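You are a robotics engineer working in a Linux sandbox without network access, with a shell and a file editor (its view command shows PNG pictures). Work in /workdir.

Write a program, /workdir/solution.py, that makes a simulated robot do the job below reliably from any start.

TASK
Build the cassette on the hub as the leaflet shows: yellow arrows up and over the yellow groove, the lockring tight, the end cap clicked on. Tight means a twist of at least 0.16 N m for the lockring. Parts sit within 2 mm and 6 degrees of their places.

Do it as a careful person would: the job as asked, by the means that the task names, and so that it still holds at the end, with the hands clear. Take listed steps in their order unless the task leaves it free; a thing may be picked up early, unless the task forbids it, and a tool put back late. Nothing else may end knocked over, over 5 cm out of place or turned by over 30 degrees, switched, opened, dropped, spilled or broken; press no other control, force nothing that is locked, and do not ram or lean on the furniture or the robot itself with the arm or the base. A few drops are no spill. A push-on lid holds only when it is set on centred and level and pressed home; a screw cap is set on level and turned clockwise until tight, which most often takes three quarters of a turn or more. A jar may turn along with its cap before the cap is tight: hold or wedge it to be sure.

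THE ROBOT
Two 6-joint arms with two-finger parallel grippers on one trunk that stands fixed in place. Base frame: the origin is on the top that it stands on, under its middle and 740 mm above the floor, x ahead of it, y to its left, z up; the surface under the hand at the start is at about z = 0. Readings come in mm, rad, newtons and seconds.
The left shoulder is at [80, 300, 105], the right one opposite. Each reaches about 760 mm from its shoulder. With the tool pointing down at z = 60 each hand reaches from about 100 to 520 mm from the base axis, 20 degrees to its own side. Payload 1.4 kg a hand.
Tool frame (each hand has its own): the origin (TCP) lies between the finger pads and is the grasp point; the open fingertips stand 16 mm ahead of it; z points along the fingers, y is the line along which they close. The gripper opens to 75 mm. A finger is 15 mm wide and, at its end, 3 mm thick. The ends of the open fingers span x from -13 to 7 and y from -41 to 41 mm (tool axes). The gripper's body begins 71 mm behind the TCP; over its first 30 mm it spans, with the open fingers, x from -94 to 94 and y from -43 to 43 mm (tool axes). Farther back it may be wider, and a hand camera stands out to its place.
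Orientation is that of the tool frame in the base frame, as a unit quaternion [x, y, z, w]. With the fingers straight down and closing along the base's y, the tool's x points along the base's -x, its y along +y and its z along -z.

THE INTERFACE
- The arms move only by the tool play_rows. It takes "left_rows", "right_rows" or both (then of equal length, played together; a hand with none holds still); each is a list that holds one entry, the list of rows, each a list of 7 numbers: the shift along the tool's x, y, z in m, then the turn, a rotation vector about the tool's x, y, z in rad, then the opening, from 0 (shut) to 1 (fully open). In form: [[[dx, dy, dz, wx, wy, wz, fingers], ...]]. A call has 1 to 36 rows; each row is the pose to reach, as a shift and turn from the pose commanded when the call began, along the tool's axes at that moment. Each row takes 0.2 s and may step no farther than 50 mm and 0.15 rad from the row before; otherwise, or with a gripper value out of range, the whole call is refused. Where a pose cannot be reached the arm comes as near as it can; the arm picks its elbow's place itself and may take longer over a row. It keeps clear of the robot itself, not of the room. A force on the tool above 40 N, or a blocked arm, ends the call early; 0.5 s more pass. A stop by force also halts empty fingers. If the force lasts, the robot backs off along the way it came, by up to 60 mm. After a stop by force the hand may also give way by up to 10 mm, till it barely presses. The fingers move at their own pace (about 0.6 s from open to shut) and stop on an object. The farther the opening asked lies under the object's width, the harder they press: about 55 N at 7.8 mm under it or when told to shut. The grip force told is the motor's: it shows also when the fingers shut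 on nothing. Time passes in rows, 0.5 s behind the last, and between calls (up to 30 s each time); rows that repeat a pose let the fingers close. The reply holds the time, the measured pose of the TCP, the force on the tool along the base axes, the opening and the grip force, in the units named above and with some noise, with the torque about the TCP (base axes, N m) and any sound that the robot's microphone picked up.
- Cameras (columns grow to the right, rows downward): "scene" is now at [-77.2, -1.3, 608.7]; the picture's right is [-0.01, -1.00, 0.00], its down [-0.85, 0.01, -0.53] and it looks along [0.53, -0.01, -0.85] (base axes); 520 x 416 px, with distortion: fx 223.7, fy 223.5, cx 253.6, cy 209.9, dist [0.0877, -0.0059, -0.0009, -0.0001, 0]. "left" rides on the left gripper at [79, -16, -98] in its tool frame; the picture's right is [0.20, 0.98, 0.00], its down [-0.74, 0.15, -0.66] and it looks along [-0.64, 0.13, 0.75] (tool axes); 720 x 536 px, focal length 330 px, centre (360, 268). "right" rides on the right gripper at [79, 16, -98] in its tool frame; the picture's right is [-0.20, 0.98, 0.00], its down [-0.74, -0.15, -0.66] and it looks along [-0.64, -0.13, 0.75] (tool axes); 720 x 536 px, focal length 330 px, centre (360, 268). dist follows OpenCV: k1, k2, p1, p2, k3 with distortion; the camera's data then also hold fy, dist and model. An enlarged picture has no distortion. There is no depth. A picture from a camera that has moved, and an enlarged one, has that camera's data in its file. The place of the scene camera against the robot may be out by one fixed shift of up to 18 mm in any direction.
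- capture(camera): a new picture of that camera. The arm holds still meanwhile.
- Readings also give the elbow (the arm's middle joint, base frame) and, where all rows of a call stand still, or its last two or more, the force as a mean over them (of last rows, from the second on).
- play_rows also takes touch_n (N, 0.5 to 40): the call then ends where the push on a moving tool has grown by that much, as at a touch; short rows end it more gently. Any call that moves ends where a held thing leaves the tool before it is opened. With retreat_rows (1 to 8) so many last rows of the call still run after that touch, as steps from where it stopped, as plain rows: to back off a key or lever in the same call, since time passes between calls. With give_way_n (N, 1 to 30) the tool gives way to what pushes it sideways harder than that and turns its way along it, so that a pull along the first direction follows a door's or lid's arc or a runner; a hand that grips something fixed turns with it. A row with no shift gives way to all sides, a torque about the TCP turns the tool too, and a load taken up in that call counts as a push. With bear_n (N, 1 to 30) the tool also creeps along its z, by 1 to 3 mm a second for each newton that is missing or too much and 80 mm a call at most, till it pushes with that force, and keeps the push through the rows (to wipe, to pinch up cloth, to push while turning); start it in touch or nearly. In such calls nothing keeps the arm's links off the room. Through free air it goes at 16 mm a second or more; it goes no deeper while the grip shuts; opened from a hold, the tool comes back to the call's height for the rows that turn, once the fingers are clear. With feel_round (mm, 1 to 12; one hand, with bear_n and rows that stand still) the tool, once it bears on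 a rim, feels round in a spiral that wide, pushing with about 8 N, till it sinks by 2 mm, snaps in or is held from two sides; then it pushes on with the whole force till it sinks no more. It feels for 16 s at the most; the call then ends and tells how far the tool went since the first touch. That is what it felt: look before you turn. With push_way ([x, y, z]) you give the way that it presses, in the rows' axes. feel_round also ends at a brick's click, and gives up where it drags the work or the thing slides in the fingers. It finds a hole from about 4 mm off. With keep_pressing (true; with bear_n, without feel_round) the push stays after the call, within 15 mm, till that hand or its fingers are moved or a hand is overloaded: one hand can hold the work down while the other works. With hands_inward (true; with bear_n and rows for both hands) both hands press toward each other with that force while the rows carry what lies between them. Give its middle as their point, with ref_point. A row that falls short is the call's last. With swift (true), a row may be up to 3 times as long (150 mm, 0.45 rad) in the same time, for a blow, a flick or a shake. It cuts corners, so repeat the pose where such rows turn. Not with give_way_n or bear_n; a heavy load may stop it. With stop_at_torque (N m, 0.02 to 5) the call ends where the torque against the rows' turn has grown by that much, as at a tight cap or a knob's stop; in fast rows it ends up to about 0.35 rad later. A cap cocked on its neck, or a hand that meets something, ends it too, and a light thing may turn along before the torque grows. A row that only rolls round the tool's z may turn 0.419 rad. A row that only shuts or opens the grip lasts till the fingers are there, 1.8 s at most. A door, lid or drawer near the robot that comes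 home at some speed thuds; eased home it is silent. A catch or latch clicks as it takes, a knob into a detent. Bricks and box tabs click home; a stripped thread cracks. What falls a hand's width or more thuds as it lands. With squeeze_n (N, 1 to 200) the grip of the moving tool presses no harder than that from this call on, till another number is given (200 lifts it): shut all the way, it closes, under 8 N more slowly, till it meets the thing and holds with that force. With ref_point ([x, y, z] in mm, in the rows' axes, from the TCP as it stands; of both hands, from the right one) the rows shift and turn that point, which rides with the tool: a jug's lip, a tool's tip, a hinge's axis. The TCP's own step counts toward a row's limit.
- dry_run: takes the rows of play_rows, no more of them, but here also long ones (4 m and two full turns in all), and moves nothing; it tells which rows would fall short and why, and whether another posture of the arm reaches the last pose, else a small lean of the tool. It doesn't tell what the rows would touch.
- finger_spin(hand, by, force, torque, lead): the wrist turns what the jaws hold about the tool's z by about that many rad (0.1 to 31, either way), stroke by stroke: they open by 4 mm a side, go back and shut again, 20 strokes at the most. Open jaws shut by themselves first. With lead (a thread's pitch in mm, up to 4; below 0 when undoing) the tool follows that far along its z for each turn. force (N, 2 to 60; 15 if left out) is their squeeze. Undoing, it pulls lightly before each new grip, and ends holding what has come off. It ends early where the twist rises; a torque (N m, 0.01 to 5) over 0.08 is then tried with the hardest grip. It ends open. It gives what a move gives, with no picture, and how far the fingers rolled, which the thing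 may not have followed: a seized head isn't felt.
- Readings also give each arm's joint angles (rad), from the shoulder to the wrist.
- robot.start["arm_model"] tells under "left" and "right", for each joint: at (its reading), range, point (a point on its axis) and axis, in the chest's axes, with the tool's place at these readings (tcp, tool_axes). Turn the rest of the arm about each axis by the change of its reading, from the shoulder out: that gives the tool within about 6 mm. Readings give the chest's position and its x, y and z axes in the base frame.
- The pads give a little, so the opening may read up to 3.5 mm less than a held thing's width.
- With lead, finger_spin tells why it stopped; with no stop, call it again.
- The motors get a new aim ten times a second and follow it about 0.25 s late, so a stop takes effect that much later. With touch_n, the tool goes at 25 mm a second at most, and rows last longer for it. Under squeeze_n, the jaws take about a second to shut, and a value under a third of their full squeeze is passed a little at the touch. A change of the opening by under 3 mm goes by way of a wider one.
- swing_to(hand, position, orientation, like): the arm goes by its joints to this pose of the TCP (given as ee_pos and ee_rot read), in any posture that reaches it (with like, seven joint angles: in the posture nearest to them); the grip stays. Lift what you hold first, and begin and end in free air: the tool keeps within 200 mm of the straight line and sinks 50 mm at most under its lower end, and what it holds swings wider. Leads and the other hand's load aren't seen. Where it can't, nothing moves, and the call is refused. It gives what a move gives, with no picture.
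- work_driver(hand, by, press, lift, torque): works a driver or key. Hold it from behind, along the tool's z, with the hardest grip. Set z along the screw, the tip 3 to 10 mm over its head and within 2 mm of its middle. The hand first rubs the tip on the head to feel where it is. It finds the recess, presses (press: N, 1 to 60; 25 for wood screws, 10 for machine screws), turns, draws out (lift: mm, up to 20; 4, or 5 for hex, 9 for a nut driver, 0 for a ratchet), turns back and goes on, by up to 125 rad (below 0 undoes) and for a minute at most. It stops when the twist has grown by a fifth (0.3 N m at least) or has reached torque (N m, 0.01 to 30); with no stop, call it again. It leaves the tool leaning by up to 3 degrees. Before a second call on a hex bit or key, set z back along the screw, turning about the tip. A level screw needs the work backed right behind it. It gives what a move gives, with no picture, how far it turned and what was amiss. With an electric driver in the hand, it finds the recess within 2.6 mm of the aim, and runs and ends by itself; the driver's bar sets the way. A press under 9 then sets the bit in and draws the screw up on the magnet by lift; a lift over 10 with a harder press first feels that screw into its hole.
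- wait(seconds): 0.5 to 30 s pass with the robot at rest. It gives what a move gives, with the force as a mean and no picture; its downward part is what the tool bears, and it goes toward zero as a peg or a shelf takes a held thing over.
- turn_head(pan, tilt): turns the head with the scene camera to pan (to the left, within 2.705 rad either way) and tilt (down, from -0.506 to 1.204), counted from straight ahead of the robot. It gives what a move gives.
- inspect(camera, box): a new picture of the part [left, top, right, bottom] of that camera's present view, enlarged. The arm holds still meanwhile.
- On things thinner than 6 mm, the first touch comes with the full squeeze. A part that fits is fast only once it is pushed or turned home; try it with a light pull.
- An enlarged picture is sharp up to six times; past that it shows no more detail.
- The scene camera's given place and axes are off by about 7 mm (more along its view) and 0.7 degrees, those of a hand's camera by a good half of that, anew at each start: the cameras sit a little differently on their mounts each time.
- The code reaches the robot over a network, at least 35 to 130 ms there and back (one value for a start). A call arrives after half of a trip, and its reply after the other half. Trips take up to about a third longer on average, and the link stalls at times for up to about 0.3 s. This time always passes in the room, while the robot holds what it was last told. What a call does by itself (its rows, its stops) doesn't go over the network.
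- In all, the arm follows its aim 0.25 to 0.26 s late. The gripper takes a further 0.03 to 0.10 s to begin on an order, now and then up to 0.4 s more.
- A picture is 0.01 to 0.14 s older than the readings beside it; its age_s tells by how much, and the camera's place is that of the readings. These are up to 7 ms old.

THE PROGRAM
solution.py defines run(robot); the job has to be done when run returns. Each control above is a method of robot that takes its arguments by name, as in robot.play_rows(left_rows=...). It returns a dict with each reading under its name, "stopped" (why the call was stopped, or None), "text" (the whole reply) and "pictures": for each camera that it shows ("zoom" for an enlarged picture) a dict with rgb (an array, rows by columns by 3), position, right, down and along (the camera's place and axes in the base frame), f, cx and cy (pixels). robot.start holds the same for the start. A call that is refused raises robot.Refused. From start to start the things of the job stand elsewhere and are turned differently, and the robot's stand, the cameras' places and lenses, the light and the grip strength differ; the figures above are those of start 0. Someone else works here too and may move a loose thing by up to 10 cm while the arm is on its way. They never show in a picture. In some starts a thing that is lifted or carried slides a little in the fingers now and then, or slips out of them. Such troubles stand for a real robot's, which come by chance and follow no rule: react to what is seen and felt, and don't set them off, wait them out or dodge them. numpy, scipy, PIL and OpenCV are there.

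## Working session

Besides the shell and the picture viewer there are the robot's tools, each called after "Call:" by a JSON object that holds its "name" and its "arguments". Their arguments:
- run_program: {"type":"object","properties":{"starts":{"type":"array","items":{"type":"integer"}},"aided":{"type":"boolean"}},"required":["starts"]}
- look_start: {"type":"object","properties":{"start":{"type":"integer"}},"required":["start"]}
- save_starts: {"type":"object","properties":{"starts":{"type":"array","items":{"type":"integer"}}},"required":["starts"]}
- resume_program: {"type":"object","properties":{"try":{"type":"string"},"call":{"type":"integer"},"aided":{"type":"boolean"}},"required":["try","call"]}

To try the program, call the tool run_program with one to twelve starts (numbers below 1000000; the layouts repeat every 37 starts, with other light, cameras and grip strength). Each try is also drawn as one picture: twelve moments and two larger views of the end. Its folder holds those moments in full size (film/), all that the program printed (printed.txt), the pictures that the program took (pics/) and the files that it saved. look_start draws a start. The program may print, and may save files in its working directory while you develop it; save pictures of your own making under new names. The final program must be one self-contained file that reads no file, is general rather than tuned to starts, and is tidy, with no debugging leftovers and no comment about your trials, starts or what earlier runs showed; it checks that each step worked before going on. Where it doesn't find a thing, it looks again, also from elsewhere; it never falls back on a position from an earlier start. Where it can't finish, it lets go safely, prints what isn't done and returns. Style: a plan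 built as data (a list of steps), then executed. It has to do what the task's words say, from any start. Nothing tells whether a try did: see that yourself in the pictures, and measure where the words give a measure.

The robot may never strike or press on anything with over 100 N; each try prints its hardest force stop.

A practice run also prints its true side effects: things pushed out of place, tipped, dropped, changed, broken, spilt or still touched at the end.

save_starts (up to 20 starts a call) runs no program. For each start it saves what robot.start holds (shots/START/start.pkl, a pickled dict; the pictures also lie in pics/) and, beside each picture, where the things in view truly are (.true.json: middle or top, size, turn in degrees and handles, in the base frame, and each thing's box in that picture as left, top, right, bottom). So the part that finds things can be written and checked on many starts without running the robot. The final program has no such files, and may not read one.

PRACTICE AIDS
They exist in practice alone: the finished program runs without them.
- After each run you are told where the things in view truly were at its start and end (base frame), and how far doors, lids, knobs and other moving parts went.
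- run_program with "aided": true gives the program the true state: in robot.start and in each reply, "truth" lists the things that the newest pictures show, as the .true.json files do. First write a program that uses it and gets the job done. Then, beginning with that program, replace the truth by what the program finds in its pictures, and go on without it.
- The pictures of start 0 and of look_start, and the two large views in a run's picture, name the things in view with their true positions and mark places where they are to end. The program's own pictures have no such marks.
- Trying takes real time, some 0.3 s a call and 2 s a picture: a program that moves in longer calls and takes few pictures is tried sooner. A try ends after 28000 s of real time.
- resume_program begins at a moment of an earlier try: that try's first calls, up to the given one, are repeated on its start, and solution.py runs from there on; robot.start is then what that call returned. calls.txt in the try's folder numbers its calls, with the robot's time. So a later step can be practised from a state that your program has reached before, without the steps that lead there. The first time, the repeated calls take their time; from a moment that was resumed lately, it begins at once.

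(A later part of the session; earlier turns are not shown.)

```bash
cd /workdir; ls; wc -l src/*.py
```

```text
G.pkl
aik.py
ba1.py
build.py
dev.py
devlog.py
eng.py
fm.npy
g1.py
g2.py
g3.py
lib0.py
load.py
mont.py
old
pics
r1.py
r2.py
resume.txt
runs
shots
solution.py
src
start0
t.py
top.py
x1.py
x2.py
x3.py
x4.py
  177 src/a_math.py
  120 src/b_belief.py
  254 src/c_shapes.py
  215 src/d_vision.py
  196 src/e_arm.py
  157 src/f_cell.py
  103 src/g_survey.py
   66 src/h_grips.py
  221 src/i_handling.py
  132 src/j_stacking.py
   91 src/k_finding.py
 1732 total
```

```bash
cd /workdir; cat src/a_math.py src/b_belief.py src/c_shapes.py
```

```text
"""Builds a cassette on a hub with two soft, roughly calibrated arms.

One Kalman filter holds the errors of the arms and cameras and the places of all things. Every
picture is matched against the outlines of those things and corrects the filter. The job is the
list PLAN at the end of this file. Lengths are in mm, poses are 4 x 4 matrices in the base frame.
"""
import cv2
import numpy as np
from scipy.sparse.csgraph import dijkstra
from scipy.spatial.transform import Rotation


class Trouble(Exception):
    """A step did not work."""


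class Missing(Trouble):
    """A part is not where it was believed to be."""

    def __init__(self, part):
        super().__init__(f"the {part.name} is not where it was")


# ------------------------------------------------------------------------------------ geometry

def frame(position=(0, 0, 0), turn=(0, 0, 0)):
    T = np.eye(4)
    T[:3, :3] = Rotation.from_rotvec(turn).as_matrix()
    T[:3, 3] = position
    return T


def shift(x, y, z):
    T = np.eye(4)
    T[:3, 3] = x, y, z
    return T


def hinge(axis, angle):
    """Turns about one of the coordinate axes, for an array of angles in rad."""
    i, j = (axis + 1) % 3, (axis + 2) % 3
    T = np.zeros(np.shape(angle) + (4, 4))
    T[..., axis, axis] = T[..., 3, 3] = 1
    T[..., i, i] = T[..., j, j] = np.cos(angle)
    T[..., j, i] = np.sin(angle)
    T[..., i, j] = -np.sin(angle)
    return T


def rx(degrees):
    return hinge(0, np.radians(degrees))


def ry(degrees):
    return hinge(1, np.radians(degrees))


def rz(degrees):
    return hinge(2, np.radians(degrees))


def inv(T):
    return np.linalg.inv(T)


def apply(T, points):
    return np.asarray(points, float) @ np.swapaxes(T[..., :3, :3], -1, -2) + (
        T[:3, 3] if T.ndim == 2 else T[..., None, :3, 3])


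def offset(A, B):
    """Shift and rotation vector that lead from pose A to pose B, in the axes of A."""
    D = inv(A) @ B
    return np.r_[D[:3, 3], Rotation.from_matrix(D[:3, :3]).as_rotvec()]


def between(A, B, part):
    d = offset(A, B) * part
    return A @ frame(d[:3], d[3:])


def adjoint(T):
    """Carries a small motion (shift, turn) from the frame T into the frame that T is given in."""
    A = np.zeros((6, 6))
    A[:3, :3] = A[3:, 3:] = T[:3, :3]
    A[:3, 3:] = np.cross(T[:3, 3], T[:3, :3].T).T
    return A


def norm(v):
    return np.linalg.norm(v, axis=-1)


def unit(v):
    return v / np.maximum(norm(v), 1e-9)[..., None]


def wrap(angle, period=360.0):
    return (angle + period / 2) % period - period / 2


def grid(*axes):
    return np.stack(np.meshgrid(*axes, indexing="ij"), -1).reshape(-1, len(axes)).astype(float)


def spread(mm, degrees):
    """Standard deviations of a pose."""
    return np.r_[np.broadcast_to(mm, 3), np.radians(np.broadcast_to(degrees, 3))]


# ---------------------------------------------------------------------------------- kinematics

JOINTS = [0, 1, 3, 4, 5, 6]
LOW = np.array([-2.583, -1.535, 0.035, -1.535, 0.035, -2.059])
HIGH = np.array([3.019, 2.059, 3.054, 1.535, 3.106, 2.059])
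AXES = [2, 1, 1, 1, 2, 0]
REST = np.array([0, 0, np.pi / 2, 0, np.pi / 2, 0])
FLANGE = shift(166.3, 0, -44.05) @ ry(90)
DOWN = ry(180)
MASSES = [(1, 1.2, (0, 0, 132)), (2, 1.0, (125, 0, 50)), (3, 0.45, (60, 0, 0)),
          (4, 0.4, (20, 0, 0)), (5, 0.6, (85, 0, -10))]


def senses(side):
    return np.array([side, 1, 1, 1, -side, side])


def links(side, q):
    """Frames of the six links and of the tool; side is 1 for the right arm and -1 for the left."""
    steps = [(59.8, -300 * side, 0), (20, 0, 105.1), (0, 0, 264), (245, 0, 60), (74, 0, 0), (0, 0, 0)]
    angles = (np.asarray(q) - REST) * senses(side)
    T, frames = np.eye(4), []
    for j, step in enumerate(steps):
        T = T @ shift(*step) @ hinge(AXES[j], angles[..., j])
        frames.append(T)
    return np.stack(frames + [T @ FLANGE], -3)


def forward(side, q):
    return links(side, q)[..., 6, :, :]


def inverse(side, T):
    """Joint angles for tool poses, and the room that they leave to the limits (negative: none)."""
    wrist = (T @ [-44.05, 0, -166.3, 1])[..., :3] - [59.8, -300 * side, 105.1]
    swing = np.arctan2(wrist[..., 1], wrist[..., 0])
    local = hinge(2, -swing) @ T
    pitch = np.arctan2(-local[..., 2, 2], local[..., 0, 2])
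    yaw = np.arccos(np.clip(side * local[..., 1, 2], -1, 1))
    out = norm(wrist[..., :2]) - 20 - 74 * np.cos(pitch)
    up = wrist[..., 2] + 74 * np.sin(pitch)
    upper, lower = 264.0, np.hypot(245, 60)
    cosine = (out ** 2 + up ** 2 - upper ** 2 - lower ** 2) / (2 * upper * lower)
    bend = np.arccos(np.clip(cosine, -1, 1))
    shoulder = np.arctan2(out, up) - np.arctan2(lower * np.sin(bend), upper + lower * np.cos(bend))
    elbow = bend + np.arctan2(60, 245)
    rest = hinge(2, side * (yaw - np.pi / 2)) @ hinge(1, -pitch) @ local @ ry(-90)
    roll = side * np.arctan2(rest[..., 2, 1], rest[..., 1, 1])
    q = np.stack([side * swing, shoulder, elbow, wrap(pitch - shoulder - elbow + np.pi / 2, 2 * np.pi), yaw, roll], -1)
    room = np.minimum(np.minimum(q - LOW, HIGH - q).min(-1), bend - 0.25)
    return q, np.where(np.abs(cosine) < 1, room, -1.0)


def joint_motions(side, frames):
    """The small motion (shift at the origin, turn) that a unit turn of each joint makes."""
    axes = frames[np.arange(6), :3, AXES] * senses(side)[:, None]
    return np.vstack([np.cross(frames[:6, :3, 3], axes).T, axes.T])


def weight_torques(side, q):
    """Rough torques of the arm's own weight on its joints, in N m."""
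    frames = links(side, q)
    motions, torques = joint_motions(side, frames), np.zeros(6)
    for link, mass, centre in MASSES:
        rise = motions[2] + np.cross(motions[3:].T, apply(frames[link], centre))[:, 2]
        torques[:link + 1] -= 0.00981 * mass * rise[:link + 1]
    return torques


# -------------------------------------------------------------------------------------- belief

class Belief:
    """The joint covariance of all estimates. The estimates themselves are held by the nodes."""

    def __init__(self):
        self.cover = np.zeros((0, 0))
        self.nodes = []

    def enrol(self, node, sigma):
        known = len(self.cover)
        self.cover = np.pad(self.cover, (0, len(sigma)))
        self.cover[known:, known:] = np.diag(np.square(sigma))
        self.nodes.append(node)
        return slice(known, known + len(sigma))

    def nudge(self, step):
        for node in self.nodes:
            node.nudge(step[node.rows])

    def keep(self):
        return self.cover.copy(), [node.value for node in self.nodes]

    def restore(self, kept):
        self.cover = kept[0].copy()
        for node, value in zip(self.nodes, kept[1]):
            node.value = value

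    def carry(self, rows, law, noise):
        """Replaces some errors by a linear function of all errors plus fresh noise."""
        self.cover[rows] = law @ self.cover
        self.cover[:, rows] = self.cover @ law.T
        self.cover[rows, rows] += np.diag(np.square(noise))

    def measure(self, law, miss, sigma):
        gain = self.cover @ law.T @ np.linalg.inv(law @ self.cover @ law.T + np.diag(np.square(sigma)))
        self.nudge(gain @ miss)
        self.cover -= gain @ law @ self.cover


class Node:
    """A frame whose pose in its parent's frame is estimated."""

    def __init__(self, belief, parent, value, sigma):
        self.belief, self.parent, self.value = belief, parent, value
        self.rows = belief.enrol(self, sigma)

    def pose(self):
        return self.parent.pose() @ self.value if self.parent else self.value

    def motion(self):
        """How the frame moves in the base frame with each of the errors."""
        law = self.parent.motion() if self.parent else np.zeros((6, len(self.belief.cover)))
        law[:, self.rows] += adjoint(self.pose())
        return law

    def against(self, other):
        """How the frame moves against another one with each of the errors, in its own axes."""
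        return adjoint(inv(self.pose())) @ (self.motion() - other.motion())

    def doubt(self, other):
        law = self.against(other)
        return np.sqrt(np.abs(np.diag(law @ self.belief.cover @ law.T)))

    def nudge(self, step):
        if step.any():
            self.value = self.value @ frame(step[:3], step[3:])

    def attach(self, parent, noise):
        """Lets the frame ride with another one from now on."""
        self.belief.carry(self.rows, self.against(parent), noise)
        self.parent, self.value = parent, inv(parent.pose()) @ self.pose()

    def loosen(self, noise):
        self.attach(self.parent, noise)

    def put(self, parent, value, sigma):
        self.belief.carry(self.rows, np.zeros((6, len(self.belief.cover))), sigma)
        self.parent, self.value = parent, value


class Joints(Node):
    """The tool frame of an arm. A true joint angle is its reading plus a fixed offset, a sag
    under the arm's weight and a rest that changes as the arm moves."""

    OFFSET = np.radians([1.5, 1.5, 1.5, 2.5, 2.5, 2.5])
    SAG = np.radians([0, 0.15, 0.2, 0.8, 0.8, 0])
    REST = np.radians([0.15, 0.15, 0.15, 0.3, 0.3, 0.3])

    def __init__(self, belief, side, q):
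        super().__init__(belief, None, np.zeros(18), np.r_[self.OFFSET, self.SAG, self.REST])
        self.side, self.q, self.load = side, q, weight_torques(side, q)

    def moved_to(self, q):
        fade = np.exp(-norm(q - self.q) / 0.5)
        rows = slice(self.rows.stop - 6, self.rows.stop)
        self.belief.carry(rows, fade * np.eye(len(self.belief.cover))[rows], self.REST * np.sqrt(1 - fade ** 2))
        self.value = np.r_[self.value[:12], fade * self.value[12:]]
        self.q, self.load = q, weight_torques(self.side, q)

    def true(self):
        return self.q + self.value[:6] + self.value[6:12] * self.load + self.value[12:]

    def reading_for(self, q):
        rest = self.value[12:] * np.exp(-norm(q - self.true()) / 0.5)
        return q - self.value[:6] - self.value[6:12] * weight_torques(self.side, q - self.value[:6]) - rest

    def pose(self):
        return forward(self.side, self.true())

    def motion(self):
        law = np.zeros((6, len(self.belief.cover)))
        turns = joint_motions(self.side, links(self.side, self.true()))
        law[:, self.rows] = np.hstack([turns, turns * self.load, turns])
        return law

    def nudge(self, step):
        self.value = self.value + step


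# -------------------------------------------------------------------------------------- shapes

def circle(radius, count, centre=(0, 0)):
    """Points and outward normals of a circle; a negative radius makes a bore."""
    angles = (np.arange(count) + 0.5) * 2 * np.pi / count
    normals = np.c_[np.cos(angles), np.sin(angles)]
    return centre + abs(radius) * normals, np.sign(radius) * normals


def polyline(corners, step):
    """Points and normals along a line that has the material on its left."""
    corners = np.asarray(corners, float)
    points, normals = [], []
    for a, b in zip(corners, corners[1:]):
        count = max(1, round(norm(b - a) / step))
        points += [a + (b - a) * (k + 0.5) / count for k in range(count)]
        normals += [unit(b - a)[::-1] * [1, -1]] * count
    return np.array(points), np.array(normals)


def rectangle(x, y, step, corner=8.0):
    points, normals = polyline([(-x, -y), (x, -y), (x, y), (-x, y), (-x, -y)], step)
    straight = (np.abs(points) < [x - corner, y - corner]).any(1)
    return points[straight], normals[straight]


def around(line, angles):
    """Copies of a line, turned about the origin."""
    turns = rz(np.asarray(angles))[:, :2, :2]
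    return tuple(np.concatenate(part @ np.swapaxes(turns, 1, 2)) for part in line)


def level(points, z):
    return np.c_[points, np.full(len(points), float(z))]


def box(low, high):
    """A box as a list of planes (outward normal, distance)."""
    return np.c_[np.vstack([np.eye(3), -np.eye(3)]), np.r_[high, -np.asarray(low, float)]]


def behind_rings(points, eye, rings):
    """Which points are hidden by upright hollow cylinders (x, y, inner, outer, bottom, top)."""
    x, y, inner, outer, bottom, top = np.asarray(rings, float).T[..., None]
    way = eye - points
    climb = np.where(np.abs(way[:, 2]) < 1e-6, 1e-6, way[:, 2])
    a, b = (bottom + 0.2 - points[:, 2]) / climb, (top - 0.2 - points[:, 2]) / climb
    first, last = np.maximum(np.minimum(a, b), 0.5 / norm(way)), np.minimum(np.maximum(a, b), 1)
    dx, dy = points[:, 0] - x, points[:, 1] - y
    nearest = np.clip(-(dx * way[:, 0] + dy * way[:, 1]) / (norm(way[:, :2]) ** 2 + 1e-9), first, last)
    radii = [np.hypot(dx + t * way[:, 0], dy + t * way[:, 1]) for t in (nearest, first, last)]
    return ((first < last) & (radii[0] < outer - 0.2) & (np.maximum(*radii[1:]) > inner + 0.2)).any(0)


def behind_planes(points, eye, planes):
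    """Which points are hidden by a convex body."""
    outside = points @ planes[:, :3].T - planes[:, 3]
    rate = (eye - points) @ planes[:, :3].T
    cut = -outside / np.where(np.abs(rate) < 1e-9, 1e-9, rate)
    return np.where(rate < 0, cut, 0).max(1).clip(0) < np.where(rate >= 0, cut, 1).min(1).clip(None, 1)


def behind_balls(points, eye, centres, radii):
    way = eye - points
    part = np.clip(((centres[:, None] - points) * way).sum(-1) / norm(way) ** 2, 0, 1)
    return (norm(points + part[..., None] * way - centres[:, None]) < radii[:, None]).any(0)


class Shape:
    """A thing's upright walls, the rings that it fills and its coloured spots. Its bulk, which the
    arms keep clear of, is a list of blocks: (middle, half size, radius added in x and y)."""

    def __init__(self, slack=(0.06, 0.1)):
        self.walls, self.rings, self.spots, self.bulk, self.screen = [], [], [], [], None
        self.slack = spread(*slack)

    def wall(self, line, bottom, top, foot=True):
        self.walls.append((*line, bottom, top, foot))
        return self

    def tube(self, outer, bottom, top, inner=0.0, centre=(0, 0), foot=True, step=2.5):
        self.rings.append((*centre, inner or -1, outer, bottom, top))
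        if inner:
            self.wall(circle(-inner, round(6.3 * inner / step), centre), bottom, top, foot)
        return self.wall(circle(outer, max(10, round(6.3 * outer / step)), centre), bottom, top, foot)

    def block(self, bottom, top, radius=0.0, centre=(0, 0), half=(0, 0)):
        self.bulk.append((*centre, (bottom + top) / 2, *half, (top - bottom) / 2, radius))
        return self

    def spot(self, colour, points, z, wanted=True):
        self.spots.append((colour, level(points, z), wanted))
        return self

    def outline(self, eye):
        """Points on the edges that face the eye, with their tangents and outward normals."""
        found = []
        for points, normals, bottom, top, foot in self.walls:
            facing = ((eye[:2] - points) * normals).sum(1)
            along = level(normals[:, ::-1] * [-1, 1], 0)
            for z, open_to_eye, wanted in ((top, eye[2] > top, True), (bottom, eye[2] < bottom, foot)):
                seen = wanted & (open_to_eye | (facing > 0))
                found.append(np.hstack([level(points, z), along, level(normals, 0)])[seen])
        for x, y, _, radius, bottom, top in self.rings:
            away = eye[:2] - (x, y)
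            if top - bottom > 4.5 and norm(away) > 1.5 * radius:
                half = np.degrees(np.arccos(radius / norm(away)))
                for out in around([unit(away)[None]], [-half, half])[0]:
                    found.append([[*((x, y) + radius * out), z, 0, 0, 1, *out, 0]
                                  for z in np.linspace(bottom + 1.5, top - 1.5, min(6, round((top - bottom) / 2.5)))])
        found = np.vstack(found)
        tall = [ring for ring in self.rings if ring[5] - ring[4] > 4.5]
        if tall:
            found = found[~behind_rings(found[:, :3], eye, tall)]
        return found[:, :3], found[:, 3:6], found[:, 6:]


class FingerShape(Shape):
    """The edges of the open fingers as the hand's own camera sees them."""

    INNER = [(-8.7, 38.25, 13.6), (-14.3, 37.65, 5.0), (-19.3, 37.85, -0.3), (-27.2, 38.3, -9.4)]
    OUTER = [(5.1, 42.5, 3.0), (5.25, 44.85, -10.8), (5.3, 46.9, -16.9), (5.3, 54.5, -34.6)]

    def __init__(self):
        super().__init__((0.1, 0.05))
        edges = []
        for corners, out in ((np.array(self.INNER), -1), (np.array(self.OUTER), 1)):
            edges += [[*(a + (b - a) * t), *unit(b - a), 0, out, 0]
                      for a, b in zip(corners, corners[1:]) for t in np.linspace(0.1, 0.9, 6)]
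        self.edges = np.vstack([edges, np.array(edges) * np.tile([1, -1, 1], 3)])
        self.spots = [("black", self.edges[::2, :3] + k * self.edges[::2, 6:], k < 0) for k in (-1.2, 1.5)]

    def outline(self, eye):
        return self.edges[:, :3], self.edges[:, 3:6], self.edges[:, 6:]


def plate_shape(x, y, colour, slack):
    """A base plate with a screw in each corner."""
    shape = Shape(slack).wall(rectangle(x, y, (x + y) / 20), 0, PLATE, foot=False).block(0, PLATE, half=(x, y))
    for centre in grid([7.7 - x, x - 7.7], [7.7 - y, y - 7.7]):
        shape.wall(circle(3.25, 10, centre), PLATE, PLATE + 0.3, foot=False)
    shape.spot(colour, rectangle(x - 7, y - 7, (x + y) / 10)[0], PLATE)
    return shape.spot(colour, rectangle(x + 9, y + 9, (x + y) / 10)[0], PLATE, False)


def stand_shape():
    shape = plate_shape(42, 60, "blue", (0.25, 0.15))
    shape.tube(28.6, 91.6, 94.6, foot=False, step=5)
    shape.spot("red", circle(13, 10)[0], 125)
    shape.rings += [(0, 0, -1, 29, 8, 45), (0, 0, -1, 19, 45, 102)]
    return shape.block(0, 102, 29).block(0, 30, half=(30, 30))


def freehub_shape():
    """The splined body and the axle's end; the origin is the middle of the body's top."""
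    shape = Shape().tube(9.45, -5, 3.0, foot=False, step=1.5).tube(7.4, 3.0, 11.05, foot=False, step=1.5)
    shape.wall(circle(6.4, 30), 11.05, 12.05, foot=False).wall(circle(-15.0, 54), -5, 0, foot=False)
    ribs = np.array([(14.3, 30.7)] + [(angle - 10.7, angle + 10.7) for angle in range(60, 320, 40)] + [(329.3, 345.7)]) + 180
    shape.wall(arcs(17.1, ribs), -36.2, -0.6, foot=False).tube(20.1, -39.2, -36.2, foot=False, step=3)
    shape.rings.append((0, 0, 15.0, 17.2, -36.2, -0.5))
    shape.block(-39, 0, 17.2).block(0, 12, 7.4)
    return shape.spot("red", circle(15.5, 24)[0], 0).spot("red", circle(5, 8)[0], 12, False)


def tray_shape():
    shape = plate_shape(131, 135, "grey", (0.25, 0.1))
    for centre in POSTS:
        shape.tube(14.45, 24, 27.7, centre=centre, foot=False, step=4)
        shape.rings.append((*centre, -1, 19.8, PLATE, 24))
        shape.block(0, 24, 19.8, centre)
    return shape


def rack_shape():
    shape = plate_shape(85, 117.6, "grey", (0.25, 0.1))
    for centre in SLOTS.values():
        shape.block(0, 21, centre=centre, half=(7, 35))
    return shape


def leaflet_shape():
    """The origin is the middle of the lower edge; x runs up the sheet."""
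    width, height = LEAFLET
    shape = Shape((1, 0.3)).block(-12, 0, centre=(height / 2, 0), half=(height / 2, width / 2))
    shape.screen = box((0, -width / 2, -4), (height, width / 2, -1))
    points, normals = rectangle(height / 2, width / 2, 15)
    shape.wall((points + (height / 2, 0), normals), -1, 0, foot=False)
    for margin in (-7, 12):
        shape.spot("white", rectangle(height / 2 + margin, width / 2 + margin, 25)[0] + (height / 2, 0), 0, margin < 0)
    return shape


def polar(radius, degrees):
    return radius * np.stack([np.cos(np.radians(degrees)), np.sin(np.radians(degrees))], -1)


def arcs(radius, spans, step=6.0):
    """Points and normals on arcs of a circle; a negative radius makes a bore."""
    angles = np.concatenate([np.linspace(a + 2, b - 2, max(2, round((b - a) / step))) for a, b in spans])
    return polar(abs(radius), angles), polar(np.sign(radius), angles)


def flanks(radius, spans):
    """The radial sides of splines."""
    angles = np.ravel(spans)
    return polar(radius, angles), polar(1, angles + np.tile([-90, 90], len(spans)))


def ring_shape(radius, height, teeth=0, entry=-0.5, colour=None):
    """A part that goes on the hub. The origin is the middle of its underside, which first meets
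    the hub at the height entry."""
    shape = Shape().block(0, height, radius)
    shape.radius, shape.height, shape.teeth, shape.entry, shape.colour = radius, height, teeth, entry, colour
    return shape


def sprocket_shape(teeth, collar=0.0):
    """The x axis runs through the yellow arrow."""
    pitch, half, top = 6.35 / np.sin(np.pi / teeth), 180 / teeth, collar + SHEET
    seat = (pitch, 0) - polar(4.15, np.array([60, 30, 0]))
    corner = seat[0] + np.arange(2, 6, 0.01)[:, None] * polar(1, -30)
    flank = apply(rz(half), level(np.vstack([corner[np.abs(norm(corner) - pitch - 2).argmin()], seat]), 0))[:, :2]
    tooth = polyline(np.vstack([flank[::-1] * [1, -1], flank]), 2.2)
    tabs = np.array([(-12.5, 12.5)] + [(angle - 7.5, angle + 7.5) for angle in range(40, 360, 40)])
    gaps = np.c_[tabs[:, 1], np.r_[tabs[1:, 0], 347.5]]
    shape = ring_shape(pitch + 2, top, teeth).wall(around(tooth, 2 * half * np.arange(teeth)), collar, top)
    for line in (arcs(-16.45, tabs), arcs(-17.75, gaps), flanks(17.1, tabs)):
        shape.wall(line, 0, top, foot=False)
    shape.rings.append((0, 0, 16.4, pitch + 1.5, collar, top))
    return shape.spot("yellow", grid([19.8, 20.5] if teeth < 14 else [21, 22.5], [-0.6, 0, 0.6]), top + 0.05)


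def spacer_shape():
    return ring_shape(21.3, SPACER).tube(21.3, 0, SPACER, inner=17.65, step=2)


def lockring_shape():
    shape = ring_shape(20, 12, entry=0, colour="purple").wall(circle(19.4, 60), 11, 12, foot=False).wall(circle(19.9, 40), 5, 5.1)
    shape.wall(circle(-11.5, 36), 0, 12).wall(circle(14.5, 40), 0, 1)
    shape.rings += [(0, 0, 11.5, 19.6, 5, 12), (0, 0, 11.5, 14.5, 0, 5)]
    return shape.spot("purple", circle(15.5, 24)[0], 12).spot("purple", circle(26, 24)[0], 11, False)


def cap_shape():
    shape = ring_shape(9.5, 16, entry=12, colour="yellow").tube(9.45, 0, 16, step=1.3).wall(circle(-6.1, 30), 12, 16, foot=False)
    return shape.spot("yellow", circle(7.8, 20)[0], 16).spot("yellow", circle(15, 20)[0], 15, False)


PLATE, SHEET, SPACER, TOP = 7.7, 1.6, 2.35, 141.2
POSTS = [(x, y) for x in (-96, -24, 48) for y in (105, 35, -35, -105) if (x, y) != (48, 35)]
SLOTS = {25: (55, 57.5), 23: (55, -57.5), 21: (0, -57.5), 19: (-55, 57.5), 17: (0, 57.5), 15: (-55, -57.5)}
LEAFLET, LEAN = (426, 305), 31
```

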